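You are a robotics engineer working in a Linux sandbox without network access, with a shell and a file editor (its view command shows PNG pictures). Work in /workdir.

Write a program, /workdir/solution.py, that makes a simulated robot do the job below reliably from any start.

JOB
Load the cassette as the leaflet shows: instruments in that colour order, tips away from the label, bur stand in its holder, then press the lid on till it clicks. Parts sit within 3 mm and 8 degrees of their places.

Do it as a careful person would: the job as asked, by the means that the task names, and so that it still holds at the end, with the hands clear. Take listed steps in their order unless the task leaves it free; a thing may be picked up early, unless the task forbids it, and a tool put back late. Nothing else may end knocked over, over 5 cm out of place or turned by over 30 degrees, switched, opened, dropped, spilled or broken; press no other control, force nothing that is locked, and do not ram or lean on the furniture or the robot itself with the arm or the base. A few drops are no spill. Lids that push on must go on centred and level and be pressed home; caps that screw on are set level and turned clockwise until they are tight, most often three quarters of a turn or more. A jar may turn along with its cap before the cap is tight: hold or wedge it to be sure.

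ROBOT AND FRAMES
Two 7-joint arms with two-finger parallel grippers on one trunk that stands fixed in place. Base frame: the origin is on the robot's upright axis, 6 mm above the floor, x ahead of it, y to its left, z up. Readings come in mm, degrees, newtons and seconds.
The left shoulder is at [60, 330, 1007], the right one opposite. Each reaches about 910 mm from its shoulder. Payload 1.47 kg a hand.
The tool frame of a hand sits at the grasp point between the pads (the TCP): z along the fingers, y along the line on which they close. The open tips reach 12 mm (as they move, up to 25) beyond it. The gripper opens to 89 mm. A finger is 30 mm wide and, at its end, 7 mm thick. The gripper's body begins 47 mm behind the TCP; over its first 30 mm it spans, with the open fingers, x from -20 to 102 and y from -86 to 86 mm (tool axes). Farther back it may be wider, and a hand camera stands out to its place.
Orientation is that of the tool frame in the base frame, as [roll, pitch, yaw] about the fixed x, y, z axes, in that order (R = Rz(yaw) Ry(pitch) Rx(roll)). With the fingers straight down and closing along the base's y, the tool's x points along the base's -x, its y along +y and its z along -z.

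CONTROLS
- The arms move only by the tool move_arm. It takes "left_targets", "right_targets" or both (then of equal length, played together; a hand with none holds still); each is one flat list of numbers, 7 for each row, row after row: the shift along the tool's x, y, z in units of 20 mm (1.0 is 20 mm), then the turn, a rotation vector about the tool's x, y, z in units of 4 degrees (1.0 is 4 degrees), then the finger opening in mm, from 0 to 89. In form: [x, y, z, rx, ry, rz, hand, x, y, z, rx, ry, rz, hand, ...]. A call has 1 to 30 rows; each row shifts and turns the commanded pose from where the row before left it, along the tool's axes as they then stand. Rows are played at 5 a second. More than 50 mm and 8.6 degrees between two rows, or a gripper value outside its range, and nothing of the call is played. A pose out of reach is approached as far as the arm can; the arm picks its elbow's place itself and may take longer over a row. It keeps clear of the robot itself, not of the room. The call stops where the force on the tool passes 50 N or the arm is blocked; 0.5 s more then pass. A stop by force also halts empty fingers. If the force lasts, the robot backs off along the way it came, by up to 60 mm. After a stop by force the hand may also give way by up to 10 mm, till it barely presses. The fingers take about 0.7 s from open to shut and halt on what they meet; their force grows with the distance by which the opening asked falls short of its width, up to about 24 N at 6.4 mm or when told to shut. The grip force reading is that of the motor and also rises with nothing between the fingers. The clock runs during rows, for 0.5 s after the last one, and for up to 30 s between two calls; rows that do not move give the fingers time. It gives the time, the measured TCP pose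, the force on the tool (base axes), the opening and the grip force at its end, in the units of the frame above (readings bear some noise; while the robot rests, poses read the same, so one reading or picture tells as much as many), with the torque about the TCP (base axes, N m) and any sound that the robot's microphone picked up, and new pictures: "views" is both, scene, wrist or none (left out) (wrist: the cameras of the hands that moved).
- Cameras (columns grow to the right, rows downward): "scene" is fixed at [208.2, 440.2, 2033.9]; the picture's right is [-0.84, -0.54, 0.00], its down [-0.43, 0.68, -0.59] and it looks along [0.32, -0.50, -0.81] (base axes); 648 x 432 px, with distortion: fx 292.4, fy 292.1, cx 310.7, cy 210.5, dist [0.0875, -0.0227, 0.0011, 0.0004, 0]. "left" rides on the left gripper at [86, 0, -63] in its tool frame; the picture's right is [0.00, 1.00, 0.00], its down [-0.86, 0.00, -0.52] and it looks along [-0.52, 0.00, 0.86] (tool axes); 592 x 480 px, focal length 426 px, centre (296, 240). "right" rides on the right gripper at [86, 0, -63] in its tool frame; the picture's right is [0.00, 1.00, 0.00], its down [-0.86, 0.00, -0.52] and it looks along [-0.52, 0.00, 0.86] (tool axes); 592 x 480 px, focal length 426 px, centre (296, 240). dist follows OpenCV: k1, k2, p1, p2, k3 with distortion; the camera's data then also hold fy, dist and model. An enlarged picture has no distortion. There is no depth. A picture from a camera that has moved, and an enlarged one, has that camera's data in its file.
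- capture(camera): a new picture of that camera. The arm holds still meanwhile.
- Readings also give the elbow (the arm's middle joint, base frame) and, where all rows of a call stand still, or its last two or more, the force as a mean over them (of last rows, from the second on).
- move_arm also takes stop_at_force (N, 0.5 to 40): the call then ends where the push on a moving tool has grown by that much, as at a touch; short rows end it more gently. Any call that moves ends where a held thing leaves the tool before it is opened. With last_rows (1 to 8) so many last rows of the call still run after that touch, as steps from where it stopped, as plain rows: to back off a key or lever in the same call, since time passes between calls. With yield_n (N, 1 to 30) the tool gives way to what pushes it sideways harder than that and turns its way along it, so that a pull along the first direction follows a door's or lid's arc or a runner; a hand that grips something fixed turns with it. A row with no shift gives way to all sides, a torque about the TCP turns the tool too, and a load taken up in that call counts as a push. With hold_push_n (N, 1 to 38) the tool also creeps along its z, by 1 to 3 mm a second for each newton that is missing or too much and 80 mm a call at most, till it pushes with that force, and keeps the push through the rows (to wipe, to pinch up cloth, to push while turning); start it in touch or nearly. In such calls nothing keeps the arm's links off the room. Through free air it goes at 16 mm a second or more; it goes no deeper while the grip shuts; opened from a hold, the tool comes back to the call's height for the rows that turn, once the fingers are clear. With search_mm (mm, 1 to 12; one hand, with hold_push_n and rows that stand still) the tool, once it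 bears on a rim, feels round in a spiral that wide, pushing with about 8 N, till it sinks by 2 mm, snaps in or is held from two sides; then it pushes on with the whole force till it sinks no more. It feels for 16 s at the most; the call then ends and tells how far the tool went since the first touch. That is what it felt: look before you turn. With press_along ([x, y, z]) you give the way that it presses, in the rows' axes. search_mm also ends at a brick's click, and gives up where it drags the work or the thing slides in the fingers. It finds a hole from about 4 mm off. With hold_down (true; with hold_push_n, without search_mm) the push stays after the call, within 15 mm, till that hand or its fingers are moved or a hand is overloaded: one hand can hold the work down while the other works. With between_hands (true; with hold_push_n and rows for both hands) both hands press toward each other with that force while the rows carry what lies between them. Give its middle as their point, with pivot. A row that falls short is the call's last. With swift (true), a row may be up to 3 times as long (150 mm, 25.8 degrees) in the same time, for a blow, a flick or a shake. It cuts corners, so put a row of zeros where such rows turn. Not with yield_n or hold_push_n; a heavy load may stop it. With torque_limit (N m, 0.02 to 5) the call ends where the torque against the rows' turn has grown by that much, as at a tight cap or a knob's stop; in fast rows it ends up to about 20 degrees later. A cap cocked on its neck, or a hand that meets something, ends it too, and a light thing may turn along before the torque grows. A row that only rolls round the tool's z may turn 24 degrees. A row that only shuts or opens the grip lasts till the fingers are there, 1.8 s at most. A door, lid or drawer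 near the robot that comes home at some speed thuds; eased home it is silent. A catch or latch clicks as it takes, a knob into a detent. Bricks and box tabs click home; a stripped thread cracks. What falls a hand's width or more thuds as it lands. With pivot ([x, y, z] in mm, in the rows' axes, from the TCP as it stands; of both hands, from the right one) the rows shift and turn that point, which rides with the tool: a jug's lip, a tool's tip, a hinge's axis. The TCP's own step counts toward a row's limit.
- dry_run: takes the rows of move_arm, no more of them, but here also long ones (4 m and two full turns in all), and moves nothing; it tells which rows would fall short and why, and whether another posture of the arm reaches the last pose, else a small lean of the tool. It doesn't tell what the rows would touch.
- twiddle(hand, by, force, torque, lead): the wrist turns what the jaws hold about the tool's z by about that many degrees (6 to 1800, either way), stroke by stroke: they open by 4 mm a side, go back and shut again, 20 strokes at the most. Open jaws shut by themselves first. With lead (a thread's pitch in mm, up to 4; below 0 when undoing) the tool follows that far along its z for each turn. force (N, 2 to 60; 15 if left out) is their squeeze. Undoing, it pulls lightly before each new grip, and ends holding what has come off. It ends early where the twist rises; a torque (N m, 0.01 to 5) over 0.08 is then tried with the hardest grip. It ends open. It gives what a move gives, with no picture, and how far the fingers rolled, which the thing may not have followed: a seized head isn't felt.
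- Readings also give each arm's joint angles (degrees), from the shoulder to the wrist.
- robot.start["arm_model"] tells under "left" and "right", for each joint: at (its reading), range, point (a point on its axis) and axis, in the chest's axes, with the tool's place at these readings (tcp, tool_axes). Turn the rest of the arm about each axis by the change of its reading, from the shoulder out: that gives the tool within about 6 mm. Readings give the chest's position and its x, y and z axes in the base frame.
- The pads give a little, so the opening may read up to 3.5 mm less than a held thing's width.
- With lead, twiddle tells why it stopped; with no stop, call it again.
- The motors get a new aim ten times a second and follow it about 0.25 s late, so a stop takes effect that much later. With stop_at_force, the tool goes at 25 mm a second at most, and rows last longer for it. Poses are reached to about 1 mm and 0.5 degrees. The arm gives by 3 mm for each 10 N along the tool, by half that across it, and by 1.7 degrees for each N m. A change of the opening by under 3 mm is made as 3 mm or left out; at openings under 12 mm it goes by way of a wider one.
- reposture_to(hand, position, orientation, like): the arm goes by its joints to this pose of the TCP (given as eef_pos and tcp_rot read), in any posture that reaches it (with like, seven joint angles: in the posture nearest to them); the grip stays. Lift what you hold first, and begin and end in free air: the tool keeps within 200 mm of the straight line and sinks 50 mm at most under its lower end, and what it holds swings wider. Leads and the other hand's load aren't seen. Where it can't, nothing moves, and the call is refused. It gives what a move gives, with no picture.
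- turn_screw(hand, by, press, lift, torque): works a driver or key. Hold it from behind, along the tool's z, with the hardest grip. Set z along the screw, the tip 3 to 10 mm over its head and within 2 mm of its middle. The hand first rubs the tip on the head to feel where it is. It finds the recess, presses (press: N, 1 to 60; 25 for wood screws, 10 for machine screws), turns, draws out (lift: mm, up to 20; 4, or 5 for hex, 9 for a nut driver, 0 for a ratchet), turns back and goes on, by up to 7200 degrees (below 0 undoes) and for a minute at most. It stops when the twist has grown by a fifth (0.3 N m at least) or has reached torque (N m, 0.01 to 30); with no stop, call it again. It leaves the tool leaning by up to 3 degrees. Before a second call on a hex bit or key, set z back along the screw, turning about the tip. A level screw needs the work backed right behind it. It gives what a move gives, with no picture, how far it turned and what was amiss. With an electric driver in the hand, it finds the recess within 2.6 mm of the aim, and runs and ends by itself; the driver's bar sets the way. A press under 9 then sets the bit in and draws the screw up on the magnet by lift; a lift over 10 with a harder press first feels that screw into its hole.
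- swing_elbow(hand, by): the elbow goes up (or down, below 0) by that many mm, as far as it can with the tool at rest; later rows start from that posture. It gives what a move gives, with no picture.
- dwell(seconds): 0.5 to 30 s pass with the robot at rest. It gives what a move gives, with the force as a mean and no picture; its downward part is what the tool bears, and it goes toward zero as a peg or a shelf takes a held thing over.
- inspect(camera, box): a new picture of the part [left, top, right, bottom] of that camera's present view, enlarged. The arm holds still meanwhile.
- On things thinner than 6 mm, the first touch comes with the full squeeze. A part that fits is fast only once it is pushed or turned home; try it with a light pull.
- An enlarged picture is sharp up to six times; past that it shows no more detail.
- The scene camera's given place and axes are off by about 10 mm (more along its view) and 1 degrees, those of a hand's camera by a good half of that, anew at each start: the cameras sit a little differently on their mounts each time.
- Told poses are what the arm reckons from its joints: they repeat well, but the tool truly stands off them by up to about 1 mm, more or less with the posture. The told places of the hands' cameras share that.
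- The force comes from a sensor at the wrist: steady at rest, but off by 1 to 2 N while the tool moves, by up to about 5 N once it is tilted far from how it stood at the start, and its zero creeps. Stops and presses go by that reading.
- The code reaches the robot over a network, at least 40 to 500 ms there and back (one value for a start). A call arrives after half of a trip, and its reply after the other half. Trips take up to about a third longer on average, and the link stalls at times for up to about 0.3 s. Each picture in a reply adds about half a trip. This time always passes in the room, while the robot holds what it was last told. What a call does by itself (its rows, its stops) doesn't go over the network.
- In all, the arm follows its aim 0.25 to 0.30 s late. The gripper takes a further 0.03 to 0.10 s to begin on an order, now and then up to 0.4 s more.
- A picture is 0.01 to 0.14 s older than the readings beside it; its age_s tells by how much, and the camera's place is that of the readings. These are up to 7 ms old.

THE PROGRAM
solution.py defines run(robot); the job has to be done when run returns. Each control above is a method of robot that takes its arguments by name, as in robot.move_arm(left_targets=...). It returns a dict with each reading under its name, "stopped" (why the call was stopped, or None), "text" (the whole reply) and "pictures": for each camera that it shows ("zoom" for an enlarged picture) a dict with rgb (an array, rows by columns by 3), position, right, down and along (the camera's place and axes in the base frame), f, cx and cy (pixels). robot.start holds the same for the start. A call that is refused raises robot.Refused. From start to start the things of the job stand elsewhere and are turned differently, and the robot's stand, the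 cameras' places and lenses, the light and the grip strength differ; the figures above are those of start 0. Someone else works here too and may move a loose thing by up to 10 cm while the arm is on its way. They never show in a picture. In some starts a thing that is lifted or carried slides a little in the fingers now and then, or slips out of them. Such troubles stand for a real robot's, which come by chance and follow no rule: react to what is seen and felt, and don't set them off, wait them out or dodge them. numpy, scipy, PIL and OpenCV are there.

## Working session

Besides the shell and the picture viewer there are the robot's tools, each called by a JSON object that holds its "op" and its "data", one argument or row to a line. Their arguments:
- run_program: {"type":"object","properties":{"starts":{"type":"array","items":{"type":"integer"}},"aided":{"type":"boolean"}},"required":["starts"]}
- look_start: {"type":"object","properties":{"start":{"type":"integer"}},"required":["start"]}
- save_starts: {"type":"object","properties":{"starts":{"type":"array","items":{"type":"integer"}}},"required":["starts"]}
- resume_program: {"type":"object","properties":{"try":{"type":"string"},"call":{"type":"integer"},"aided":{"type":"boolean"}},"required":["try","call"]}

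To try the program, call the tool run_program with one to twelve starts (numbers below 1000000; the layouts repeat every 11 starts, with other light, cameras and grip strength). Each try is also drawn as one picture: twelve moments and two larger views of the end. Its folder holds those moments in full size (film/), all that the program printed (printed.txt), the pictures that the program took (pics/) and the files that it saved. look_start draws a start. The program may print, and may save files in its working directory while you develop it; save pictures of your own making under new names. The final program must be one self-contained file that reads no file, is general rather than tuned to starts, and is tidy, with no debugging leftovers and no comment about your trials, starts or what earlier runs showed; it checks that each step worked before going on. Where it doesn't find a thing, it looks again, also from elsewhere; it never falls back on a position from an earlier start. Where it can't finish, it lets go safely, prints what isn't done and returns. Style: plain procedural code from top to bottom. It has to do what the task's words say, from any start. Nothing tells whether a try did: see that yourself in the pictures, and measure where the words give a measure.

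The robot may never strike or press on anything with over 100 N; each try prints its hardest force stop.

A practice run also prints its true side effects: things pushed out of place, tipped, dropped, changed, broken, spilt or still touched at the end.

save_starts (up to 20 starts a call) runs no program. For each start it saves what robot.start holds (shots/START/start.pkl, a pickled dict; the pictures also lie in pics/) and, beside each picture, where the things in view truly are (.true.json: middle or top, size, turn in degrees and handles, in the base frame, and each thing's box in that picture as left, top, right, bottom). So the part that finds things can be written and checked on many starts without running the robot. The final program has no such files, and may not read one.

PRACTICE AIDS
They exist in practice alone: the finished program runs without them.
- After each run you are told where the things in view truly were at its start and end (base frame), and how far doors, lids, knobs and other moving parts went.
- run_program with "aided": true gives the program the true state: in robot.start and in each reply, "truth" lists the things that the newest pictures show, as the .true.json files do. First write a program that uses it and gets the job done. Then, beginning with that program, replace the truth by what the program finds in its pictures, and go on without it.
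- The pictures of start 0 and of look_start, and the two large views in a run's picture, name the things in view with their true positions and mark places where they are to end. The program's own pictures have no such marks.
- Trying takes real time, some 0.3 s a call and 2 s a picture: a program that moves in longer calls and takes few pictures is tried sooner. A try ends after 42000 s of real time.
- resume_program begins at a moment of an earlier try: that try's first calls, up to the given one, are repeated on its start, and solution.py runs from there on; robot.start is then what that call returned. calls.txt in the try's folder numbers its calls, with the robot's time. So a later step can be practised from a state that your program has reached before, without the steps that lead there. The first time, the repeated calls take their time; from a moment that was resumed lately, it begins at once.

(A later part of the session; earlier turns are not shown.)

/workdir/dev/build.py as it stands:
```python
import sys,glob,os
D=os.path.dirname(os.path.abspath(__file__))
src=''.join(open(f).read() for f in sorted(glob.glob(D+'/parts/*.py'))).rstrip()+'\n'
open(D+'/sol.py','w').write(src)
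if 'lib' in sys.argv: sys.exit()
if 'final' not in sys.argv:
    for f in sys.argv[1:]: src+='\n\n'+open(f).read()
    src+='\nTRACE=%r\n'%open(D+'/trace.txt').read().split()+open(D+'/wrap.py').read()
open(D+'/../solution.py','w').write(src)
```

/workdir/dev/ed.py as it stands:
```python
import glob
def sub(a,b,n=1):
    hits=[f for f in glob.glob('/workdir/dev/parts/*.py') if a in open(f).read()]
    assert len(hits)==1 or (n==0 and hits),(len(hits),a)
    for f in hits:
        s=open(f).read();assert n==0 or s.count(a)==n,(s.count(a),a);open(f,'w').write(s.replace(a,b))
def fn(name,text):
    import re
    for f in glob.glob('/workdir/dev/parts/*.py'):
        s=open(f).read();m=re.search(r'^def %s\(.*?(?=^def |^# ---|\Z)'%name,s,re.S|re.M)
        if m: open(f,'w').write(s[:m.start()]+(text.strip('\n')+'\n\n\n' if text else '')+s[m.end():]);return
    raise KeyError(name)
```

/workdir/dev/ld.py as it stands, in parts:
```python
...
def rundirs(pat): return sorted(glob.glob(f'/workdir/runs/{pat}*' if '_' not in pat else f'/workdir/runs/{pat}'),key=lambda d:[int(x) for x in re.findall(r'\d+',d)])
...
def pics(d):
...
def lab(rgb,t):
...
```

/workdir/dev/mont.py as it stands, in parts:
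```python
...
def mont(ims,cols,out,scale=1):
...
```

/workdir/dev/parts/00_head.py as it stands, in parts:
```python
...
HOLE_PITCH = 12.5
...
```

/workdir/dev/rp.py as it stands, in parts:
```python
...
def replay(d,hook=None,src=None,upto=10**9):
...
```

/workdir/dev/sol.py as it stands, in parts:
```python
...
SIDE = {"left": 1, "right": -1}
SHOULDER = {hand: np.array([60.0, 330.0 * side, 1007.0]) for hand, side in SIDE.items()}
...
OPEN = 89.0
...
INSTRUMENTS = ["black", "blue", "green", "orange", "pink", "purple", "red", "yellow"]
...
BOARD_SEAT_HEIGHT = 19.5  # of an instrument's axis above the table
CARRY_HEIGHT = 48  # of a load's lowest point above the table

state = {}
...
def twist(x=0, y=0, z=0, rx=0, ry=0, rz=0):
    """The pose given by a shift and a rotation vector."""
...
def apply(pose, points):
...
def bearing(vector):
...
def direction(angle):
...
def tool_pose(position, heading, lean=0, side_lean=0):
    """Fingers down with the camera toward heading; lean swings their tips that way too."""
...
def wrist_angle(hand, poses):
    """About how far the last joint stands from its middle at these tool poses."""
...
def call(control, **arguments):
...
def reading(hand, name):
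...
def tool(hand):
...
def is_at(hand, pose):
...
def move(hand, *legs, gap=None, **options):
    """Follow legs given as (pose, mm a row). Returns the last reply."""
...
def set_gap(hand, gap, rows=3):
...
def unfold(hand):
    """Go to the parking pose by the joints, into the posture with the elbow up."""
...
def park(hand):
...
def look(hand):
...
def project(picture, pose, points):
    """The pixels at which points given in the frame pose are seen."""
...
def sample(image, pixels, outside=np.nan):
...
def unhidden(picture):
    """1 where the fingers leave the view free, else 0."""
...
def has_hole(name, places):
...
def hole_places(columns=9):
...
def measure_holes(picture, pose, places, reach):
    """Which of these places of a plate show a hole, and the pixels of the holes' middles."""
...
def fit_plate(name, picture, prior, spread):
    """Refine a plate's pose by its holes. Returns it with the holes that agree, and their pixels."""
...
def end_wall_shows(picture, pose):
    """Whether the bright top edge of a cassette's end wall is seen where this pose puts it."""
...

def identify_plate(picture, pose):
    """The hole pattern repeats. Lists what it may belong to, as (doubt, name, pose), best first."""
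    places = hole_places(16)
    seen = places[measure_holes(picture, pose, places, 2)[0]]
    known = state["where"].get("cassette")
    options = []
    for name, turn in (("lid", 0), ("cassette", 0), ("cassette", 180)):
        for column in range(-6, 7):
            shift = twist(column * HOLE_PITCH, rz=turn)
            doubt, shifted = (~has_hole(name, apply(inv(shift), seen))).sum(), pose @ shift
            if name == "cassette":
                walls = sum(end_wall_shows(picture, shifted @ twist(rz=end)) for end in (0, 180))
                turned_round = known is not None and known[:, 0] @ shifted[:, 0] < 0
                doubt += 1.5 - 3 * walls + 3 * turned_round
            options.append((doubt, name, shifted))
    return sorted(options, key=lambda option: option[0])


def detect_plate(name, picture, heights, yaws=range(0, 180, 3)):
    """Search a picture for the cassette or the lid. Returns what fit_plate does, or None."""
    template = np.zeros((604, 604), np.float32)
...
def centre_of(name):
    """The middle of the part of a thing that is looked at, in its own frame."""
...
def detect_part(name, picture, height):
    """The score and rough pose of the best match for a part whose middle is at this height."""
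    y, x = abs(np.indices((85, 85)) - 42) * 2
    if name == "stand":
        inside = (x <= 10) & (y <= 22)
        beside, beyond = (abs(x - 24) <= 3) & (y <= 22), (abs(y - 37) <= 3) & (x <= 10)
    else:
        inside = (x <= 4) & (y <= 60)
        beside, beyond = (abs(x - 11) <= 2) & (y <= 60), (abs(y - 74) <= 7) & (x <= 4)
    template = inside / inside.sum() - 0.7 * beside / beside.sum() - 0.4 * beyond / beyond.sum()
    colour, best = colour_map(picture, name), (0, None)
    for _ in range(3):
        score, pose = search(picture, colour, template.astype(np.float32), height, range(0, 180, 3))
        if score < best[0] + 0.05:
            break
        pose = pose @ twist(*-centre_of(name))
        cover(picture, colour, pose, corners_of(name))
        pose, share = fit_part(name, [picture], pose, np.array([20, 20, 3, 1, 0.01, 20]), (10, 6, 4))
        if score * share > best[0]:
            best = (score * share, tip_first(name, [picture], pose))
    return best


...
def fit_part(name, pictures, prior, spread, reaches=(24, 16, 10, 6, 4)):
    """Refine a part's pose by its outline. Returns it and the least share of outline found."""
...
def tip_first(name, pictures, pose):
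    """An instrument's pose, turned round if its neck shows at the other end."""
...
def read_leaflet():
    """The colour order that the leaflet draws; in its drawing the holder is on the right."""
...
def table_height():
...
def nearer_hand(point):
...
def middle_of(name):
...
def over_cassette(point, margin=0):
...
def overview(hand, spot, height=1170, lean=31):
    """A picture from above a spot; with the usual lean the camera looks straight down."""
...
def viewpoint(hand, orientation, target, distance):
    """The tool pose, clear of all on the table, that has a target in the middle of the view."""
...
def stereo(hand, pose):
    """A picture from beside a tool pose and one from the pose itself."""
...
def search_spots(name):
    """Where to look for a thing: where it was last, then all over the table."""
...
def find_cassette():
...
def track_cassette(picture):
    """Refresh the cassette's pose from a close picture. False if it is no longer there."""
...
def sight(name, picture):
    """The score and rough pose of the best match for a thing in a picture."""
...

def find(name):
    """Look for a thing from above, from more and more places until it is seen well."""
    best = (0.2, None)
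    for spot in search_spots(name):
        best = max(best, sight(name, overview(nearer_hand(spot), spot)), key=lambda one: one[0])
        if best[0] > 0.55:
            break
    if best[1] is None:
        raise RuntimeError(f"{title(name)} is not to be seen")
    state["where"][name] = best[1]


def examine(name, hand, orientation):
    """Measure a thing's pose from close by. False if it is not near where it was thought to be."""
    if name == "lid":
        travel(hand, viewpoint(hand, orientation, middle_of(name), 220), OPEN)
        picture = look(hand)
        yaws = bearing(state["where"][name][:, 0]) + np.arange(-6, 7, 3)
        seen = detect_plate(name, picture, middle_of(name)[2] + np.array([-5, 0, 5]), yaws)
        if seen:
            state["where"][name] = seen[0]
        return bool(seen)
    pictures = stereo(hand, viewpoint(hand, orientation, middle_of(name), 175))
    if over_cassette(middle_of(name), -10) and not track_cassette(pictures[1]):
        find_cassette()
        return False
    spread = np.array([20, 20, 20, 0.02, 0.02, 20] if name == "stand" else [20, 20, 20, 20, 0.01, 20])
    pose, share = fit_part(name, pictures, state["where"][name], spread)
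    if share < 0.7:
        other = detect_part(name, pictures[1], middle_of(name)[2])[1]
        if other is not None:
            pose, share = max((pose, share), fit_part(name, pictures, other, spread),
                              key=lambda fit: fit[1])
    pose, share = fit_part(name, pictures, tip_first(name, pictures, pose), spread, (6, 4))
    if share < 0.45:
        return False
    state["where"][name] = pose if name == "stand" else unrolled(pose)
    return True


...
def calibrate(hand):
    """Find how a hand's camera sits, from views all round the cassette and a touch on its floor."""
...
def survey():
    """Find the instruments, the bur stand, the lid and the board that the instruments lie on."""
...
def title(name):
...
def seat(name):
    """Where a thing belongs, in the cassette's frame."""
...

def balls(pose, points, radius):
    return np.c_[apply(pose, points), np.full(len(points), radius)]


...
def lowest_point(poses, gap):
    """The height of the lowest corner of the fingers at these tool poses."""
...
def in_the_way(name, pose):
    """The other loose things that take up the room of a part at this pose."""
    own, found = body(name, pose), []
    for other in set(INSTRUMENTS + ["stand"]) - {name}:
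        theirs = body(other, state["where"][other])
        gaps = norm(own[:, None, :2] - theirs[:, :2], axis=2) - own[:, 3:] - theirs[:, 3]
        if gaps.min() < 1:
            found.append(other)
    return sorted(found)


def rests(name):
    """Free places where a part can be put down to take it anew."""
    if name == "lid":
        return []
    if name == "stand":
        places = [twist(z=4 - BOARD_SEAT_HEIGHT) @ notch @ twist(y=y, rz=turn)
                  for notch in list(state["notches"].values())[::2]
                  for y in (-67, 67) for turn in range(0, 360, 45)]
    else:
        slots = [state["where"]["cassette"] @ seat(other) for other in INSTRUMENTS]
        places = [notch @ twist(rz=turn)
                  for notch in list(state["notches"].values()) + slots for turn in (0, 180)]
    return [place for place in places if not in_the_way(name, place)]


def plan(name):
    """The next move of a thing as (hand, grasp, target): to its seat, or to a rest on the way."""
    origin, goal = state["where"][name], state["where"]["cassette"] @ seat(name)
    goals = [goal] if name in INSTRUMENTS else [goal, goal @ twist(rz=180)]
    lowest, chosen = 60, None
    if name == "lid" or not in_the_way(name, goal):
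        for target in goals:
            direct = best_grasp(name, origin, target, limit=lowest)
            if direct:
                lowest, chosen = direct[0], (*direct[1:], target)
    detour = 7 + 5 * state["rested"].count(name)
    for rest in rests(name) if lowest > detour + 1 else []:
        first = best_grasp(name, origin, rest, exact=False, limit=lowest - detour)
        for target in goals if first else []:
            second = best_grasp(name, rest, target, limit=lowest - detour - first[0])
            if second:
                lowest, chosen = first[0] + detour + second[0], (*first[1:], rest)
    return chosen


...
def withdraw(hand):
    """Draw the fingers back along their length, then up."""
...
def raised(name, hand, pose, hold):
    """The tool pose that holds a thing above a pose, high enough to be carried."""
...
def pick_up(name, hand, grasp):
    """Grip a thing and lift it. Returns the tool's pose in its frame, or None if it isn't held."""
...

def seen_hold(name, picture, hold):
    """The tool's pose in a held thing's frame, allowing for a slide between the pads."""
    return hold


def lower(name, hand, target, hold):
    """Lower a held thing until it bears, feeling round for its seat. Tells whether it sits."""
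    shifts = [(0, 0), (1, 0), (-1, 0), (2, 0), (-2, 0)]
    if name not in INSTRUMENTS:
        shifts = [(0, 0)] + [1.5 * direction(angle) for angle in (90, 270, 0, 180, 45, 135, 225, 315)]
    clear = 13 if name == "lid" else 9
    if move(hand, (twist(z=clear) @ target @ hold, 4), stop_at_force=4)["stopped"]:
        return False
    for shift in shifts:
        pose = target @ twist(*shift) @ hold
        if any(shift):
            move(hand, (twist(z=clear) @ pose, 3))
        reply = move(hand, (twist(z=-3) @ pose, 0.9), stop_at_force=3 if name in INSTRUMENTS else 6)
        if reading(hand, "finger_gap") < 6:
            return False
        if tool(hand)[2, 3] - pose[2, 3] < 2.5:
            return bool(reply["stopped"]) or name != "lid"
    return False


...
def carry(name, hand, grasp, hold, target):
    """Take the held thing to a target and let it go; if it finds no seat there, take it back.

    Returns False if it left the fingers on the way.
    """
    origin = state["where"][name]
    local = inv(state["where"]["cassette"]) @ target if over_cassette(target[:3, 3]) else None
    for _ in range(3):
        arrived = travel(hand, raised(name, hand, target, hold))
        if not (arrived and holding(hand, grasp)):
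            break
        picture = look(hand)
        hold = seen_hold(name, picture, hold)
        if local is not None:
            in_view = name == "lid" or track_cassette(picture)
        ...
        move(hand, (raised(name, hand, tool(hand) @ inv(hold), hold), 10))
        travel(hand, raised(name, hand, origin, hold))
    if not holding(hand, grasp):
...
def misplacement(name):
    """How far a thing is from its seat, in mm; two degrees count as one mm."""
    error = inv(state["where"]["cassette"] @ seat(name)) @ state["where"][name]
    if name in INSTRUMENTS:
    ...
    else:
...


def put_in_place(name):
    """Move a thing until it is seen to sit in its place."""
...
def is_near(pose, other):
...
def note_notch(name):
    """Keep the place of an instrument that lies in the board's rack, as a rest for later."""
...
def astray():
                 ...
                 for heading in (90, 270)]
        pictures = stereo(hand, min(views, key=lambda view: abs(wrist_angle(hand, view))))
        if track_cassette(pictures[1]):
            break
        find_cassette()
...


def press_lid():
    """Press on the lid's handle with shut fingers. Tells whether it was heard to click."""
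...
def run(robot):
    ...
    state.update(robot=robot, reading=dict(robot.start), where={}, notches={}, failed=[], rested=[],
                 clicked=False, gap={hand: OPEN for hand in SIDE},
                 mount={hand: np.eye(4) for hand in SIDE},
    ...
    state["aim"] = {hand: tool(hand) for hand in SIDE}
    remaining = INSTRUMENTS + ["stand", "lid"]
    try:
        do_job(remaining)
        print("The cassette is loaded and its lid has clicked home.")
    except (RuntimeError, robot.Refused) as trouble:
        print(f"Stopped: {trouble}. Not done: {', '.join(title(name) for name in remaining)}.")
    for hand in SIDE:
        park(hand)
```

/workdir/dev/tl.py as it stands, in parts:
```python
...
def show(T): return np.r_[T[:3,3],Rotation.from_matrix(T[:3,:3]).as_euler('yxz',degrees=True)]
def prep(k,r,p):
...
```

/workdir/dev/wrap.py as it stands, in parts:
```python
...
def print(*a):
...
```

View /tmp/a.png

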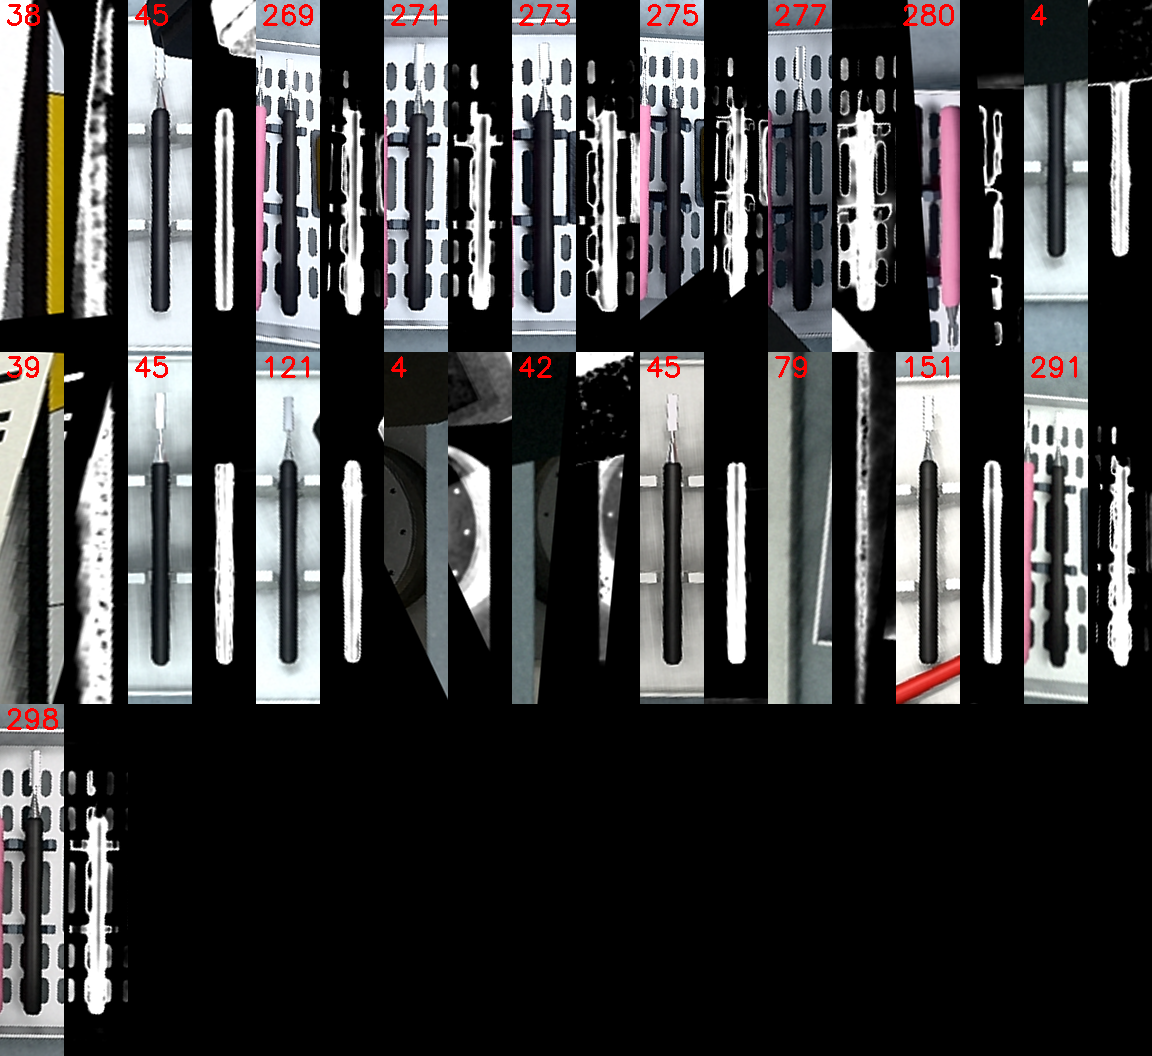

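```bash
cd /workdir/dev; python3 - <<'E'
from ed import *
sub('''        if score * share > best[0]:
            best = (score * share, tip_first(name, [picture], pose))
''','''        middle = apply(pose, centre_of(name))
        score *= share * 0.6 ** sum(norm(middle - decoy) < 25 for decoy in state["decoys"])
        if score > best[0] and 420 < middle[0] < 1000:
            best = (score, tip_first(name, [picture], pose))
''')
sub("np.array([20, 20, 3, 1, 0.01, 20]), (10, 6, 4))","np.array([20, 20, 0.3, 0.1, 0.01, 20]), (10, 6, 4))")
fn('find','''
def find(name):
    """Look for a thing from above, from more and more places until it is seen well enough."""
    best = (0.2, None)
    for count, spot in enumerate(search_spots(name)):
        best = max(best, sight(name, overview(nearer_hand(spot), spot)), key=lambda one: one[0])
        if best[0] > 0.55 - 0.05 * count:
            break
    if best[1] is None:
        raise RuntimeError(f"{title(name)} is not to be seen")
    state["where"][name] = best[1]
''')
sub("best = (0.2, None)\n    for count","best = (0.12, None)\n    for count")
sub('''def balls(''','''def goal_of(name):
    return state["where"]["cassette"] @ seat(name)


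def balls(''')
sub('''        slots = [state["where"]["cassette"] @ seat(other) for other in INSTRUMENTS]
''','''        slots = [] if in_the_way(name, goal_of(name)) else list(map(goal_of, INSTRUMENTS))
''')
sub('''state["where"][name], state["where"]["cassette"] @ seat(name)''','''state["where"][name], goal_of(name)''')
sub('''inv(state["where"]["cassette"] @ seat(name)) @''','''inv(goal_of(name)) @''')
fn('seen_hold','')
sub('''        hold = seen_hold(name, picture, hold)
''','')
fn('travel','''
def travel(hand, pose, gap=None, step=40):
    """Move through free air, with the other arm out of the way. Tells whether it arrived."""
    park("left" if hand == "right" else "right")
    for _ in range(2):
        reply = move(hand, (pose, step), (pose, step), gap=gap)
        if reply["stopped"] or is_at(hand, pose):
            break
    return is_at(hand, pose)
''')
sub("travel(hand, raised(name, hand, target, hold))","travel(hand, raised(name, hand, target, hold), step=CARRY_STEP)")
sub("travel(hand, raised(name, hand, origin, hold))","travel(hand, raised(name, hand, origin, hold), step=CARRY_STEP)")
sub("CARRY_HEIGHT = 48  # of a load's lowest point above the table\n","CARRY_HEIGHT = 46  # of a load's lowest point above the table\nCARRY_STEP = 16  # mm a row\n")
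fn('lower','''
def lower(name, hand, target, hold):
    """Lower a held thing until it bears, feeling round for its seat. Tells whether it sits."""
    if name in INSTRUMENTS:
        shifts, force, tolerance = [(0, 0)], 3, 9
    else:
        shifts = [(0, 0)] + [1.5 * direction(angle) for angle in (90, 270, 0, 180, 45, 135, 225, 315)]
        force, tolerance = 6, 2.5
    for shift in shifts:
        pose = target @ twist(*shift) @ hold
        if not move(hand, (twist(z=13 if name == "lid" else 9) @ pose, 4), stop_at_force=4)["stopped"]:
            move(hand, (twist(z=-3) @ pose, 0.9), stop_at_force=force)
        height = tool(hand)[2, 3] - pose[2, 3]
        if reading(hand, "finger_gap") < 6 or height > 14:
            break
        if height < tolerance:
            return True
    return False
''')
fn('put_in_place','''
def put_in_place(name, waiting=()):
    """Move a thing until it is seen to sit in its place."""
    seen_from = None
    for attempt in range(20):
        if seen_from and misplacement(name) < (3 if name == "lid" else min(1.5 + attempt / 12, 2.5)):
            state.update(failed=[], rested=[], decoys=[])
            return
        blockers = [other for other in in_the_way(name, goal_of(name)) if other not in waiting]
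        if blockers and not over_cassette(middle_of(name), 15):
            put_in_place(blockers[0], (*waiting, name))
            seen_from = None
        step = plan(name)
        if step:
            hand, grasp, target = step
            pose = state["where"][name] @ grasp["pose"]
        elif seen_from:
            raise RuntimeError(f"{title(name)} cannot be gripped where it lies")
        else:
            hand = nearer_hand(middle_of(name))
            pose = tool_pose(middle_of(name), bearing(middle_of(name) - SHOULDER[hand]), 30)
        # A thing is gripped only right after a look from where the hand will come down on it.
        if seen_from and seen_from[0] == hand and is_near(seen_from[1], pose):
            seen_from = None
            hold = pick_up(name, hand, grasp)
            if hold is None or not carry(name, hand, grasp, hold, target):
                find(name)
                if name != "lid" and over_cassette(middle_of(name), 80):
                    review_cassette(skip=name)
                continue
            if misplacement(name) > 10:
                state["rested"].append(name)
            pose = state["where"][name] @ grasp["pose"]
        if examine(name, hand, pose):
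            seen_from = (hand, pose)
            note_notch(name)
        else:
            seen_from = None
            state["decoys"].append(middle_of(name))
            find(name)
    raise RuntimeError(f"{title(name)} does not come to sit in its place")
''')
fn('astray','''
def review_cassette(skip=None):
    """Measure the cassette and the parts in it anew, from views of the whole of it."""
    hand = nearer_hand(middle_of("cassette"))
    for _ in range(2):
        cassette = state["where"]["cassette"]
        views = [viewpoint(hand, cassette @ tool_pose([0, 0, 0], heading, 20), cassette[:3, 3], 280)
                 for heading in (90, 270)]
        pictures = stereo(hand, min(views, key=lambda view: abs(wrist_angle(hand, view))))
        if track_cassette(pictures[1]):
            break
        find_cassette()
    for name in INSTRUMENTS + ["stand"]:
        if name != skip and over_cassette(middle_of(name)):
            pose, share = fit_part(name, pictures[1:], state["where"][name],
                                   np.array([5, 5, 0.02, 0.01, 0.01, 5]), (8, 6, 4))
            if share > 0.45:
                state["where"][name] = pose
            else:
                find(name)


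def load(names):
    """Put parts in their places, until a look at the whole cassette shows them all there."""
    for tolerance in (2.5, 2.3, 2.5, 2.7, 2.9):
        astray = [name for name in names if misplacement(name) > tolerance]
        if not astray:
            return
        for name in astray:
            put_in_place(name)
        review_cassette()
    raise RuntimeError("the parts do not stay in their places")
''')
sub('''        pictures = stereo(hand, min(views, key=lambda view: abs(wrist_angle(hand, view))))
        if track_cassette(pictures[1]):
''','''        travel(hand, min(views, key=lambda view: abs(wrist_angle(hand, view))), OPEN)
        picture = look(hand)
        if track_cassette(picture):
''')
sub("fit_part(name, pictures[1:], state","fit_part(name, [picture], state")
sub("from views of the whole","from a view of the whole")
sub('''    if name == "lid" or not in_the_way(name, goal):''','''    if not in_the_way(name, goal):''')
sub('''    for other in set(INSTRUMENTS + ["stand"]) - {name}:
''','''    for other in set(INSTRUMENTS + ["stand"]) - {name} if name != "lid" else ():
''')
fn('do_job','''
def do_job():
    for hand in SIDE:
        unfold(hand)
    find_cassette()
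    for hand in SIDE:
        calibrate(hand)
    state["order"] = read_leaflet()
    survey()
    load(state["order"])
    state["to_do"].remove("loading the instruments")
    load(state["order"] + ["stand"])
    state["to_do"].remove("loading the bur stand")
    for _ in range(3):
        state["clicked"] = False
        put_in_place("lid")
        if press_lid():
            return
    raise RuntimeError("the lid does not click")


def clear_hand(hand):
    """Set down whatever the hand still holds, and take the hand out of the way."""
    width = float(reading(hand, "finger_gap"))
    if state["gap"][hand] == 0 and width > 5:
        drop = lowest_point(tool(hand), width) - table_height()
        move(hand, (twist(z=-drop) @ state["aim"][hand], 2), stop_at_force=4)
        set_gap(hand, min(width + 10, OPEN))
        withdraw(hand)
    park(hand)
''')
sub('''    remaining = INSTRUMENTS + ["stand", "lid"]
    try:
        do_job(remaining)''','''    try:
        do_job()''')
sub('''{', '.join(title(name) for name in remaining)}.")
    for hand in SIDE:
        park(hand)
''','''{', '.join(state['to_do'])}.")
    for hand in SIDE:
        try:
            clear_hand(hand)
        except (RuntimeError, robot.Refused) as trouble:
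            print(f"The {hand} hand is not clear: {trouble}.")
''')
sub('''                 clicked=False, gap''','''                 to_do=["loading the instruments", "loading the bur stand", "closing the lid"],
                 decoys=[], clicked=False, gap''')
E
echo "find_cassette fit_mount feel_floor read_leaflet sight examine track_cassette plan pick_up lower carry misplacement review_cassette press_lid follow_cassette" > trace.txt
sed -i "s/^state\['mount'\]=.*/&;state.update(decoys=[],failed=[],rested=[],where={})/" tl.py
cat > tr.sh <<'E'
#!/bin/bash
# tr.sh run from to
grep -v "track_cassette  -> True\|carry.*True" /workdir/runs/$1/trace.txt | awk -v a=${2:-0} -v b=${3:-99999} '{n=substr($1,2)+0} (n>=a&&n<=b)||substr($1,1,1)!="#"' | sed 's/, gap.*cost/ cost/; s/, exact:True//; s/ \[0\..s\]//; s/move_arm STOP stopped in//; s/HEARD None//; s/the force on the tool.*HEARD/F HEARD/; s/: the force on the tool.*/ F/; s/misplacement/mis/'| cut -c1-150
E
chmod +x tr.sh; python3 build.py; python3 -m pyflakes sol.py
```

```text
python3.13: No module named pyflakes
```

{"op": "run_program", "data": {
  "starts": [0,4],
  "aided": true
}}

```text
start 0: the program ran to its end; ended at 886 s after 469 calls; force stops 0; side effects: none; picture: runs/013_start0/film.png
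truly, at the start (base frame, mm): open instrument cassette middle [686.0, 114.0, 751.0], turned 8.0 degrees; blue mouth mirror middle [707.0, -199.0, 754.0], turned -178.0 degrees; yellow dental probe middle [614.0, -203.0, 754.0], turned 2.0 degrees; green gum probe middle [769.0, -197.0, 754.0], turned -178.0 degrees; orange spoon excavator middle [552.0, -205.0, 754.0], turned -178.0 degrees; red filling plugger middle [645.0, -204.0, 754.0], turned 2.0 degrees; purple ball burnisher middle [738.0, -200.0, 754.0], turned 2.0 degrees; pink hand scaler middle [583.0, -205.0, 754.0], turned -178.0 degrees; black cement spatula middle [676.0, -201.0, 754.0], turned -178.0 degrees; gold bur stand middle [909.0, -173.0, 747.0], turned 30.0 degrees; cassette lid middle [661.0, 386.0, 753.0], turned 4.0 degrees; white instrument board middle [685.0, -200.0, 745.0], turned -88.0 degrees
truly, at the end (base frame, mm): open instrument cassette middle [686.0, 114.0, 751.0], turned 8.0 degrees; blue mouth mirror middle [579.0, 98.0, 753.0], turned 9.0 degrees; yellow dental probe middle [604.0, 102.0, 753.0], turned 8.0 degrees; green gum probe middle [629.0, 104.0, 753.0], turned 8.0 degrees; orange spoon excavator middle [653.0, 107.0, 753.0], turned 8.0 degrees; red filling plugger middle [678.0, 110.0, 753.0], turned 8.0 degrees; purple ball burnisher middle [702.0, 114.0, 753.0], turned 8.0 degrees; pink hand scaler middle [728.0, 119.0, 754.0], turned 8.0 degrees; black cement spatula middle [752.0, 124.0, 753.0], turned 9.0 degrees; gold bur stand middle [788.0, 128.0, 754.0], turned -172.0 degrees; cassette lid middle [661.0, 386.0, 753.0], turned 4.0 degrees; blue lid board middle [661.0, 386.0, 739.0], turned -86.0 degrees; teal t-shirt middle [778.0, 804.0, 737.0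], its own corners (two of the hem, then the upper outer ends) [[533.0, 602.0, 736.0], [504.0, 965.0, 737.0], [883.0, 1088.0, 737.0], [926.0, 540.0, 737.0]], the middle of its top edge [1001.0, 822.0, 736.0], 100% lying open
Stopped: the lid does not come to sit in its place. Not done: closing the lid.
END t 886.4 calls 469 cpu 99

start 4: the program ran to its end; ended at 898 s after 353 calls; force stops 0; side effects: none; picture: runs/013_start4/film.png
truly, at the start (base frame, mm): open instrument cassette middle [696.0, -103.0, 762.0], turned -95.0 degrees; blue mouth mirror middle [716.0, -396.0, 764.0], turned 173.0 degrees; yellow dental probe middle [624.0, -385.0, 764.0], turned -7.0 degrees; green gum probe middle [777.0, -404.0, 764.0], turned 173.0 degrees; orange spoon excavator middle [562.0, -376.0, 765.0], turned 173.0 degrees; red filling plugger middle [654.0, -390.0, 765.0], turned -7.0 degrees; purple ball burnisher middle [747.0, -402.0, 765.0], turned -7.0 degrees; pink hand scaler middle [593.0, -381.0, 765.0], turned 173.0 degrees; black cement spatula middle [685.0, -392.0, 765.0], turned 173.0 degrees; gold bur stand middle [831.0, -350.0, 761.0], turned -173.0 degrees; cassette lid middle [742.0, 190.0, 764.0], turned 6.0 degrees; white instrument board middle [694.0, -394.0, 755.0], turned -97.0 degrees
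truly, at the end (base frame, mm): open instrument cassette middle [696.0, -103.0, 762.0], turned -95.0 degrees; blue mouth mirror middle [706.0, 5.0, 763.0], turned -96.0 degrees; yellow dental probe middle [703.0, -21.0, 763.0], turned -95.0 degrees; green gum probe middle [702.0, -45.0, 763.0], turned -95.0 degrees; orange spoon excavator middle [698.0, -70.0, 764.0], turned -95.0 degrees; red filling plugger middle [695.0, -95.0, 764.0], turned -95.0 degrees; purple ball burnisher middle [694.0, -120.0, 764.0], turned -95.0 degrees; pink hand scaler middle [692.0, -145.0, 764.0], turned -95.0 degrees; black cement spatula middle [690.0, -170.0, 764.0], turned -95.0 degrees; gold bur stand middle [687.0, -207.0, 764.0], turned 85.0 degrees; cassette lid middle [721.0, 70.0, 786.0], turned 38.0 degrees; white instrument board middle [694.0, -394.0, 755.0], turned -97.0 degrees; teal t-shirt middle [892.0, 570.0, 747.0], its own corners (two of the hem, then the upper outer ends) [[623.0, 400.0, 747.0], [641.0, 765.0, 748.0], [1032.0, 838.0, 748.0], [1005.0, 289.0, 748.0]], the middle of its top edge [1115.0, 559.0, 747.0], 100% lying open
Stopped: the lid does not come to sit in its place. Not done: closing the lid.
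END t 896.9 calls 353 cpu 61
```

```bash
cd /workdir/dev; python3 ev.py 013
```

```text
013_start0 blu(-0.2,-0.9,0;1,0) yel(0.1,0.1,0;-0,0) gre(0.2,-1.4,0;-0,0) ora(-0.7,-0.8,0;-0,0) red(-0.5,-0.8,0;-0,0) pur(-1.2,-0.2,0;-0,0) pin(0.3,-0.4,1;-0,0) bla(-0.2,1.2,0;1,0) sta(-1.0,-0.4,0;-0,0) lid(13.3,272.8,-20;-4,0)!! #97DROP #255DROP | END t 886.4 calls 469 cpu 99
013_start4 blu(-0.5,-0.1,-1;-1,0) yel(0.7,-0.2,-1;0,0) gre(-0.3,1.1,-1;0,0) ora(-0.0,0.4,0;0,0) red(0.1,0.3,0;0,0) pur(0.1,1.6,0;0,0) pin(0.2,0.4,0;0,0) bla(0.3,0.8,0;0,0) sta(0.4,0.8,-0;0,0) lid(-174.6,8.7,2;-47,9)!! #73DROP #240DROP | END t 896.9 calls 353 cpu 61
```

```bash
cd /workdir/dev; ./tr.sh 013_start0 236 345 | grep -v " mis "; echo; ./tr.sh 013_start4 228 268| grep -v " mis "
```

```text
#239 pick_up pink left -> <-0.0 -1.1 17.0 -167.9 0.0 -90.0>
#243 t=488  row 13 (left hand) F
#243  lower pink left -> True
#249 examine pink left -> True
#249 plan pink -> (left, {pose:<2.0 0.4 23.3 174.0 -5.0 -90.0>, width:12 cost:5.20}, <727.6 119.6 754.0 0.0 0.0 8.1>)
#254 pick_up pink left -> <2.1 -0.3 23.6 174.1 -5.0 -90.0>
#255 t=506  row 14 (left hand): the held thing left the tool; 
#256 carry pink left -> False
#258 sight pink -> (0.87, <724.6 86.0 754.9 0.0 0.0 -106.5>)
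#260 review_cassette  -> None
#260 plan pink -> None [5.8s]
#264 examine pink left -> True
#264 plan pink -> (left, {pose:<-0.0 -0.4 23.4 -174.0 0.0 -90.0>, width:12 cost:5.07}, <752.2 122.7 753.8 0.0 0.0 -171.9>) [4.2s]
#269 pick_up pink left -> <-0.0 -0.3 24.0 -173.9 0.0 -90.0>
#273 t=548  row 14 (left hand) F
#273  lower pink left -> True
#279 examine pink left -> True
#279 plan pink -> (left, {pose:<2.0 0.4 23.3 174.0 -5.0 -90.0>, width:12 cost:5.20}, <727.5 119.3 754.2 0.0 0.0 8.1>)
#284 pick_up pink left -> <2.1 0.4 23.5 174.1 -5.0 -90.0>
#289 t=575  row 13 (left hand) F
#289  lower pink left -> True
#295 examine pink left -> True
#295 plan black -> (right, {pose:<-0.0 0.0 16.0 180.0 0.0 -90.0>, width:12 cost:0.00}, <583.5 -204.9 753.7 0.0 0.0 2.7>) [1.8s]
#300 examine black right -> True
#300 plan black -> (right, {pose:<-0.0 0.0 16.0 180.0 0.0 -90.0>, width:12 cost:0.00}, <583.5 -204.9 753.7 0.0 0.0 2.7>) [1.9s]
#305 pick_up black right -> <-0.0 -0.1 16.2 179.9 0.0 -90.0>
#310 t=616  row 13 (right hand) F
#310  lower black right -> True
#316 examine black right -> True
#316 plan black -> (left, {pose:<2.2 1.3 25.3 162.0 -5.0 -90.0>, width:12 cost:11.26}, <752.4 122.9 754.4 0.0 0.0 8.1>)
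#321 examine black left -> True
#321 plan black -> (left, {pose:<2.2 1.3 25.3 162.0 -5.0 -90.0>, width:12 cost:11.26}, <752.4 122.9 754.4 0.0 0.0 8.1>)
#326 pick_up black left -> <2.1 1.0 24.5 162.0 -5.0 -90.0>
#330 t=657  row 13 (left hand) F
#330  lower black left -> True
#336 examine black left -> True
#339 review_cassette  -> None
#339 plan stand -> (right, {pose:<-5.8 0.0 33.5 -134.0 0.0 180.0>, width:50 cost:20.19}, <788.6 127.7 742.3 0.0 0.0 8.0>)
#344 examine stand right -> False
Stopped: the lid does not come to sit in its place. Not done: closing the lid.
END t 886.4 calls 469 cpu 99

#229 examine stand right -> True
#231 review_cassette  -> None
#231 plan lid -> (left, {pose:<0.0 -0.1 27.9 -162.0 0.0 90.0>, width:62 cost:3.27}, <696.1 -102.7 781.4 0.0 0.0 84.6>)
#234 examine lid left -> True
#234 plan lid -> (left, {pose:<0.0 -0.1 27.9 -162.0 0.0 90.0>, width:62 cost:3.27}, <696.1 -102.7 781.4 0.0 0.0 84.6>)
#239 pick_up lid left -> <0.0 -0.1 28.1 -161.6 0.0 90.0>
#240 t=513  row 12 (left hand): the held thing left the tool; 
#241 carry lid left -> False
#243 sight lid -> (1, <721.1 67.9 783.3 3.7 -8.3 38.2>) [1.5s]
#243 plan lid -> (right, {pose:<-1.3 0.0 32.4 -162.0 0.0 180.0>, width:14 cost:1.27}, <696.1 -102.7 781.4 0.0 0.0 84.6>)
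#246 examine lid right -> False
#249 sight lid -> (1, <721.3 67.9 783.3 3.6 -8.3 38.2>) [1.6s]
#249 plan lid -> (right, {pose:<-1.3 0.0 32.4 -162.0 0.0 180.0>, width:14 cost:1.27}, <696.1 -102.7 781.4 0.0 0.0 84.6>)
#252 examine lid right -> False
#255 sight lid -> (1, <721.4 67.9 783.5 3.7 -8.3 38.2>) [1.6s]
#255 plan lid -> (right, {pose:<-1.3 0.0 32.4 -162.0 0.0 180.0>, width:14 cost:1.27}, <696.1 -102.7 781.4 0.0 0.0 84.6>)
#258 examine lid right -> False
#261 sight lid -> (1, <721.2 67.7 783.6 3.6 -8.3 38.2>) [1.5s]
#261 plan lid -> (right, {pose:<-1.3 0.0 32.4 -162.0 0.0 180.0>, width:14 cost:1.27}, <696.1 -102.7 781.4 0.0 0.0 84.6>)
#264 examine lid right -> False
#267 sight lid -> (1, <721.5 67.5 783.4 3.6 -8.3 38.2>) [1.6s]
#267 plan lid -> (right, {pose:<-1.3 0.0 32.4 -162.0 0.0 180.0>, width:14 cost:1.27}, <696.1 -102.7 781.4 0.0 0.0 84.6>)
Stopped: the lid does not come to sit in its place. Not done: closing the lid.
END t 896.9 calls 353 cpu 61
```

```bash
cd /workdir/dev; ./tr.sh 013_start0 345 400 | grep -v " mis "; cat > vp.py <<'E'
"view pictures: run:call ..."
from ld import *
ims=[];C={};sc=1;cols=2
for a in sys.argv[1:]:
    if ':' not in a: cols=int(a);sc=2/cols;continue
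    run,cs=a.split(':')
    if run not in C: C[run]={p[0]:p[3] for p in pics(rundirs(run)[0])}
    ims+=[lab(C[run][int(c)]['rgb'],c) for c in cs.split(',')]
mont(ims,cols,'/tmp/a.png',sc*.9)
E
python3 vp.py 3 013_start0:342,344,465,467,469 013_start4:246 2>&1 | tail -1
```

```text
#346 sight stand -> (0.73, <877.8 -238.4 735.9 0.0 -0.2 34.3>)
#346 plan stand -> (right, {pose:<-2.1 0.0 29.1 -146.0 0.0 180.0>, width:50 cost:7.52}, <580.3 -138.0 738.2 0.0 0.0 92.7>)
#350 examine stand right -> True
#350 plan stand -> (right, {pose:<-2.1 0.0 31.1 -146.0 0.0 180.0>, width:50 cost:8.10}, <580.3 -138.0 738.2 0.0 0.0 92.7>)
#355 pick_up stand right -> <-1.9 0.0 32.0 -146.1 0.0 180.0>
#359  lower stand right -> True
#365 examine stand right -> True
#365 plan stand -> (left, {pose:<0.2 -0.0 31.9 -170.0 0.0 -0.0>, width:50 cost:3.67}, <788.6 127.7 742.3 0.0 0.0 -172.0>)
#370 examine stand left -> True
#370 plan stand -> (left, {pose:<0.2 -0.0 31.9 -170.0 0.0 -0.0>, width:50 cost:3.67}, <788.6 127.7 742.3 0.0 0.0 -172.0>)
#375 pick_up stand left -> <0.7 -0.0 32.5 -170.3 0.0 -0.0>
#379  lower stand left -> True
#385 examine stand left -> True
#387 review_cassette  -> None
#387 plan lid -> (left, {pose:<0.0 0.0 29.0 180.0 0.0 -180.0>, width:14 cost:0.00}, <685.9 113.0 772.1 0.0 0.0 8.1>)
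#389 examine lid left -> False
#391 sight lid -> (1, <661.4 385.5 751.1 0.1 -0.2 3.8>) [1.5s]
#391 plan lid -> (left, {pose:<0.0 0.0 29.0 180.0 0.0 -180.0>, width:14 cost:0.00}, <685.9 113.0 772.1 0.0 0.0 8.1>)
#393 examine lid left -> False
#395 sight lid -> (1, <661.5 385.5 751.2 0.0 -0.1 3.8>) [1.5s]
#395 plan lid -> (left, {pose:<0.0 0.0 29.0 180.0 0.0 -180.0>, width:14 cost:0.00}, <685.9 113.0 772.1 0.0 0.0 8.1>)
#397 examine lid left -> False
#399 sight lid -> (1, <661.6 385.4 750.9 -0.0 -0.1 3.8>) [1.4s]
#399 plan lid -> (left, {pose:<0.0 0.0 29.0 180.0 0.0 -180.0>, width:14 cost:0.00}, <685.9 113.0 772.1 0.0 0.0 8.1>)
Stopped: the lid does not come to sit in its place. Not done: closing the lid.
END t 886.4 calls 469 cpu 99
```

```bash
cd /workdir/dev; python3 vp.py 2 013_start0:389,391 013_start4:243,246; cat > t5.py <<'E'
from tl import *
f=sol.identify_plate
def g(pic,pose):
    r=f(pic,pose);print(show(pose),[(int(a),b,show(inv(pose)@c)[[0,5]]) for a,b,c in r[:3]],len(fit_plate('lid',pic,r[0][2],np.ones(6)*10)[1]));return r
sol.identify_plate=g
for run,c,z,yaw in(('013_start0',389,751,3.8),('013_start4',246,783.3,38.2)):
    d=rundirs(run)[0];P={p[0]:p[1:] for p in pics(d)};state.update(pickle.load(open(d+'/state.pkl','rb')))
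    print(run);detect_plate('lid',prep(*P[c]),z+np.array([-5,0,5]),yaw+np.arange(-6,7,3))
E
python3 t5.py
```

```text
013_start0
[661.77 385.95 751.24   0.04  -0.16   3.84] [(1, 'lid', array([ 0., -0.])), (2, 'lid', array([-12.5,  -0. ])), (3, 'cassette', array([ 0., -0.]))] 83
[597.88 404.71 751.23   0.03  -0.15   3.84] [(0, 'lid', array([50.,  0.])), (0, 'lid', array([62.5,  0. ])), (1, 'cassette', array([50.,  0.]))] 36
013_start4
[720.42  70.01 782.99   3.65  -8.2   37.85] [(0, 'lid', array([0., 0.])), (1, 'lid', array([-12.5,   0. ])), (3, 'cassette', array([-12.5, 180. ]))] 80
[722.95   5.34 792.16   3.19   0.16  37.77] [(1, 'cassette', array([ 12.5, 180. ])), (1, 'cassette', array([ 25., 180.])), (2, 'lid', array([12.5, -0. ]))] 12
```

View /tmp/a.png

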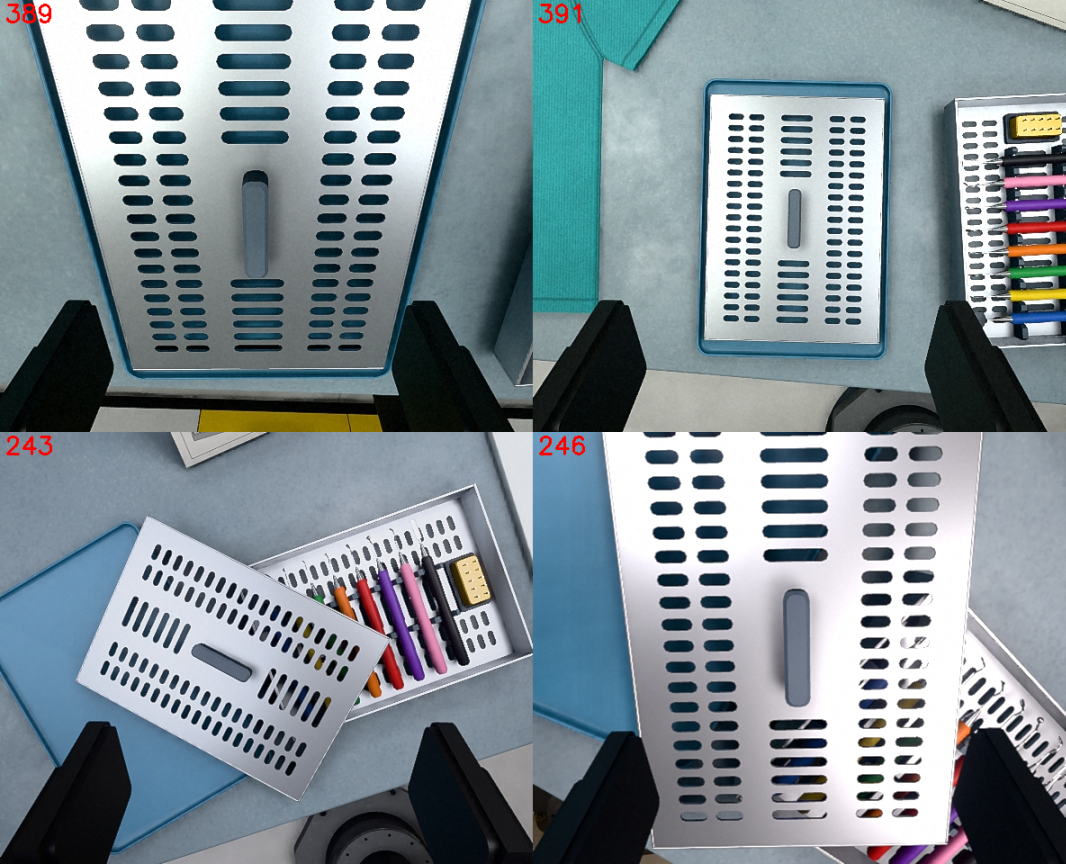

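```bash
cd /workdir/dev; python3 - <<'E'
from ed import *
fn('identify_plate','''
def identify_plate(picture, pose):
    """The hole pattern repeats. Lists what it may belong to, as (doubt, name, pose), best first."""
    places = hole_places(16)
    places = places[sample(unhidden(picture), project(picture, pose, places), 0) > 0.5]
    seen = measure_holes(picture, pose, places, 2)[0]
    known = state["where"].get("cassette")
    options = []
    for name, turn in (("lid", 0), ("cassette", 0), ("cassette", 180)):
        for column in range(-6, 7):
            shift = twist(column * HOLE_PITCH, rz=turn)
            expected, shifted = has_hole(name, apply(inv(shift), places)), pose @ shift
            doubt = (seen & ~expected).sum() + 0.2 * (expected & ~seen).sum()
            if name == "cassette":
                walls = sum(end_wall_shows(picture, shifted @ twist(rz=end)) for end in (0, 180))
                turned_round = known is not None and known[:, 0] @ shifted[:, 0] < 0
                doubt += 1.5 - 3 * walls + 3 * turned_round
            options.append((doubt, name, shifted))
    return sorted(options, key=lambda option: option[0])
''')
sub("middle_of(name), 220), OPEN)","middle_of(name), 275), OPEN)")
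E
cat > res.py <<'E'
"build a dev solution that resumes: res.py run call 'python statements'"
import sys,pickle,subprocess
from rp import *
d=rundirs(sys.argv[1])[0];G=replay(d,upto=int(sys.argv[2]));S={k:v for k,v in G['state'].items() if k in('where','mount','order','board','notches','gap')}
def lit(v):
    if isinstance(v,np.ndarray): return 'np.array(%r)'%v.tolist()
    if isinstance(v,dict): return '{'+','.join('%r:%s'%(k,lit(x)) for k,x in v.items())+'}'
    return repr(v)
open('exp.py','w').write('''_job=do_job
def do_job():
    state.update(%s)
    call("dwell",seconds=.5)
    state["aim"]={hand: tool(hand) for hand in SIDE}
    %s
    g=globals();g['prepare_job']=lambda:None
    _job()
'''%(lit(S),sys.argv[3] if len(sys.argv)>3 else 'pass'))
subprocess.run([sys.executable,'build.py','exp.py'])
E
python3 - <<'E'
from ed import *
sub('''def do_job():
    for hand''','''def prepare_job():
    for hand''')
sub('''    survey()
    load(''','''    survey()


def do_job():
    prepare_job()
    load(''')
E
python3 res.py 013_start4 241 'find("lid")'
```

```text
(no output)
```

{"op": "resume_program", "data": {
  "try": "013_start4",
  "call": 241,
  "aided": true
}}

```text
start 4: the program ran to its end; ended at 581 s after 27 calls; force stops 0; side effects: none; picture: runs/014_start4/film.png
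truly, at the start (base frame, mm): open instrument cassette middle [696.0, -103.0, 762.0], turned -95.0 degrees; blue mouth mirror middle [716.0, -396.0, 764.0], turned 173.0 degrees; yellow dental probe middle [624.0, -385.0, 764.0], turned -7.0 degrees; green gum probe middle [777.0, -404.0, 764.0], turned 173.0 degrees; orange spoon excavator middle [562.0, -376.0, 765.0], turned 173.0 degrees; red filling plugger middle [654.0, -390.0, 765.0], turned -7.0 degrees; purple ball burnisher middle [747.0, -402.0, 765.0], turned -7.0 degrees; pink hand scaler middle [593.0, -381.0, 765.0], turned 173.0 degrees; black cement spatula middle [685.0, -392.0, 765.0], turned 173.0 degrees; gold bur stand middle [831.0, -350.0, 761.0], turned -173.0 degrees; cassette lid middle [742.0, 190.0, 764.0], turned 6.0 degrees; white instrument board middle [694.0, -394.0, 755.0], turned -97.0 degrees
truly, at the end (base frame, mm): open instrument cassette middle [696.0, -103.0, 762.0], turned -95.0 degrees; blue mouth mirror middle [706.0, 5.0, 763.0], turned -96.0 degrees; yellow dental probe middle [703.0, -21.0, 763.0], turned -95.0 degrees; green gum probe middle [702.0, -45.0, 763.0], turned -95.0 degrees; orange spoon excavator middle [698.0, -70.0, 764.0], turned -95.0 degrees; red filling plugger middle [695.0, -95.0, 764.0], turned -95.0 degrees; purple ball burnisher middle [694.0, -120.0, 764.0], turned -95.0 degrees; pink hand scaler middle [692.0, -145.0, 764.0], turned -95.0 degrees; black cement spatula middle [691.0, -170.0, 764.0], turned -95.0 degrees; gold bur stand middle [688.0, -207.0, 764.0], turned 85.0 degrees; cassette lid middle [696.0, -103.0, 784.0], turned 85.0 degrees; white instrument board middle [694.0, -394.0, 755.0], turned -97.0 degrees; teal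 t-shirt middle [892.0, 570.0, 747.0], its own corners (two of the hem, then the upper outer ends) [[623.0, 400.0, 747.0], [641.0, 765.0, 748.0], [1032.0, 838.0, 748.0], [1005.0, 289.0, 748.0]], the middle of its top edge [1115.0, 559.0, 747.0], 100% lying open
The cassette is loaded and its lid has clicked home.
END t 580.1 calls 27 cpu 3
```

```bash
cd /workdir/dev; ./tr.sh 014_start4 | grep -v "mis [bygorps]"
```

```text
#3 sight lid -> (1, <721.1 68.1 783.3 3.6 -8.3 38.2>) [1.6s]
#3 plan lid -> (right, {pose:<-1.3 0.0 32.4 -162.0 0.0 180.0>, width:14 cost:1.27}, <696.1 -102.7 781.4 0.0 0.0 84.6>)
#6 examine lid right -> True
#6 mis lid -> 122.00
#6 plan lid -> (right, {pose:<-1.3 0.0 32.4 -162.0 0.0 180.0>, width:14 cost:1.27}, <696.1 -102.7 781.4 0.0 0.0 84.6>)
#11 pick_up lid right -> <-1.4 0.0 32.1 -162.0 0.0 180.0>
#15  lower lid right -> True
#17 mis lid -> 0.37
#19 examine lid right -> True
#19 mis lid -> 0.63
#21 t=567  row 14 (right hand) F
#23 t=574 move_arm STOP None HEARD snap
#25 press_lid  -> True
The cassette is loaded and its lid has clicked home.
END t 580.1 calls 27 cpu 3
```

```bash
cd /workdir/dev; python3 - <<'E'
from tl import *
start,L=load(rundirs('013_start0')[0]);last=None
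for i,(n,k,r) in enumerate(L):
    for t in r.get('truth') or []:
        if 'stand' in t['name'] and 200<i<348: print(i+1,r['t'] if 't' in r else '',t['centre'],end='; ')
print()
start,L=load(rundirs('014')[0])
for i,(n,k,r) in enumerate(L):
    if 'right_eef_pos' in r and i>8: print(i+1,r['right_eef_pos'],r['right_ft_force'],r['right_moment'],r['right_finger_gap'],k.get('hold_push_n'))
E
python3 vp.py 3 014_start4:13,19 013_start0:342,344,350,258
```

```text
Traceback (most recent call last):
  File "<stdin>", line 2, in <module>
  File "/workdir/dev/sol.py", line 1262, in load
    astray = [name for name in names if misplacement(name) > tolerance]
                                        ~~~~~~~~~~~~^^^^^^
  File "/workdir/dev/sol.py", line 1172, in misplacement
    error = inv(goal_of(name)) @ state["where"][name]
                ~~~~~~~^^^^^^
  File "/workdir/dev/sol.py", line 880, in goal_of
    return state["where"]["cassette"] @ seat(name)
           ~~~~~~~~~~~~~~^^^^^^^^^^^^
KeyError: 'cassette'
```

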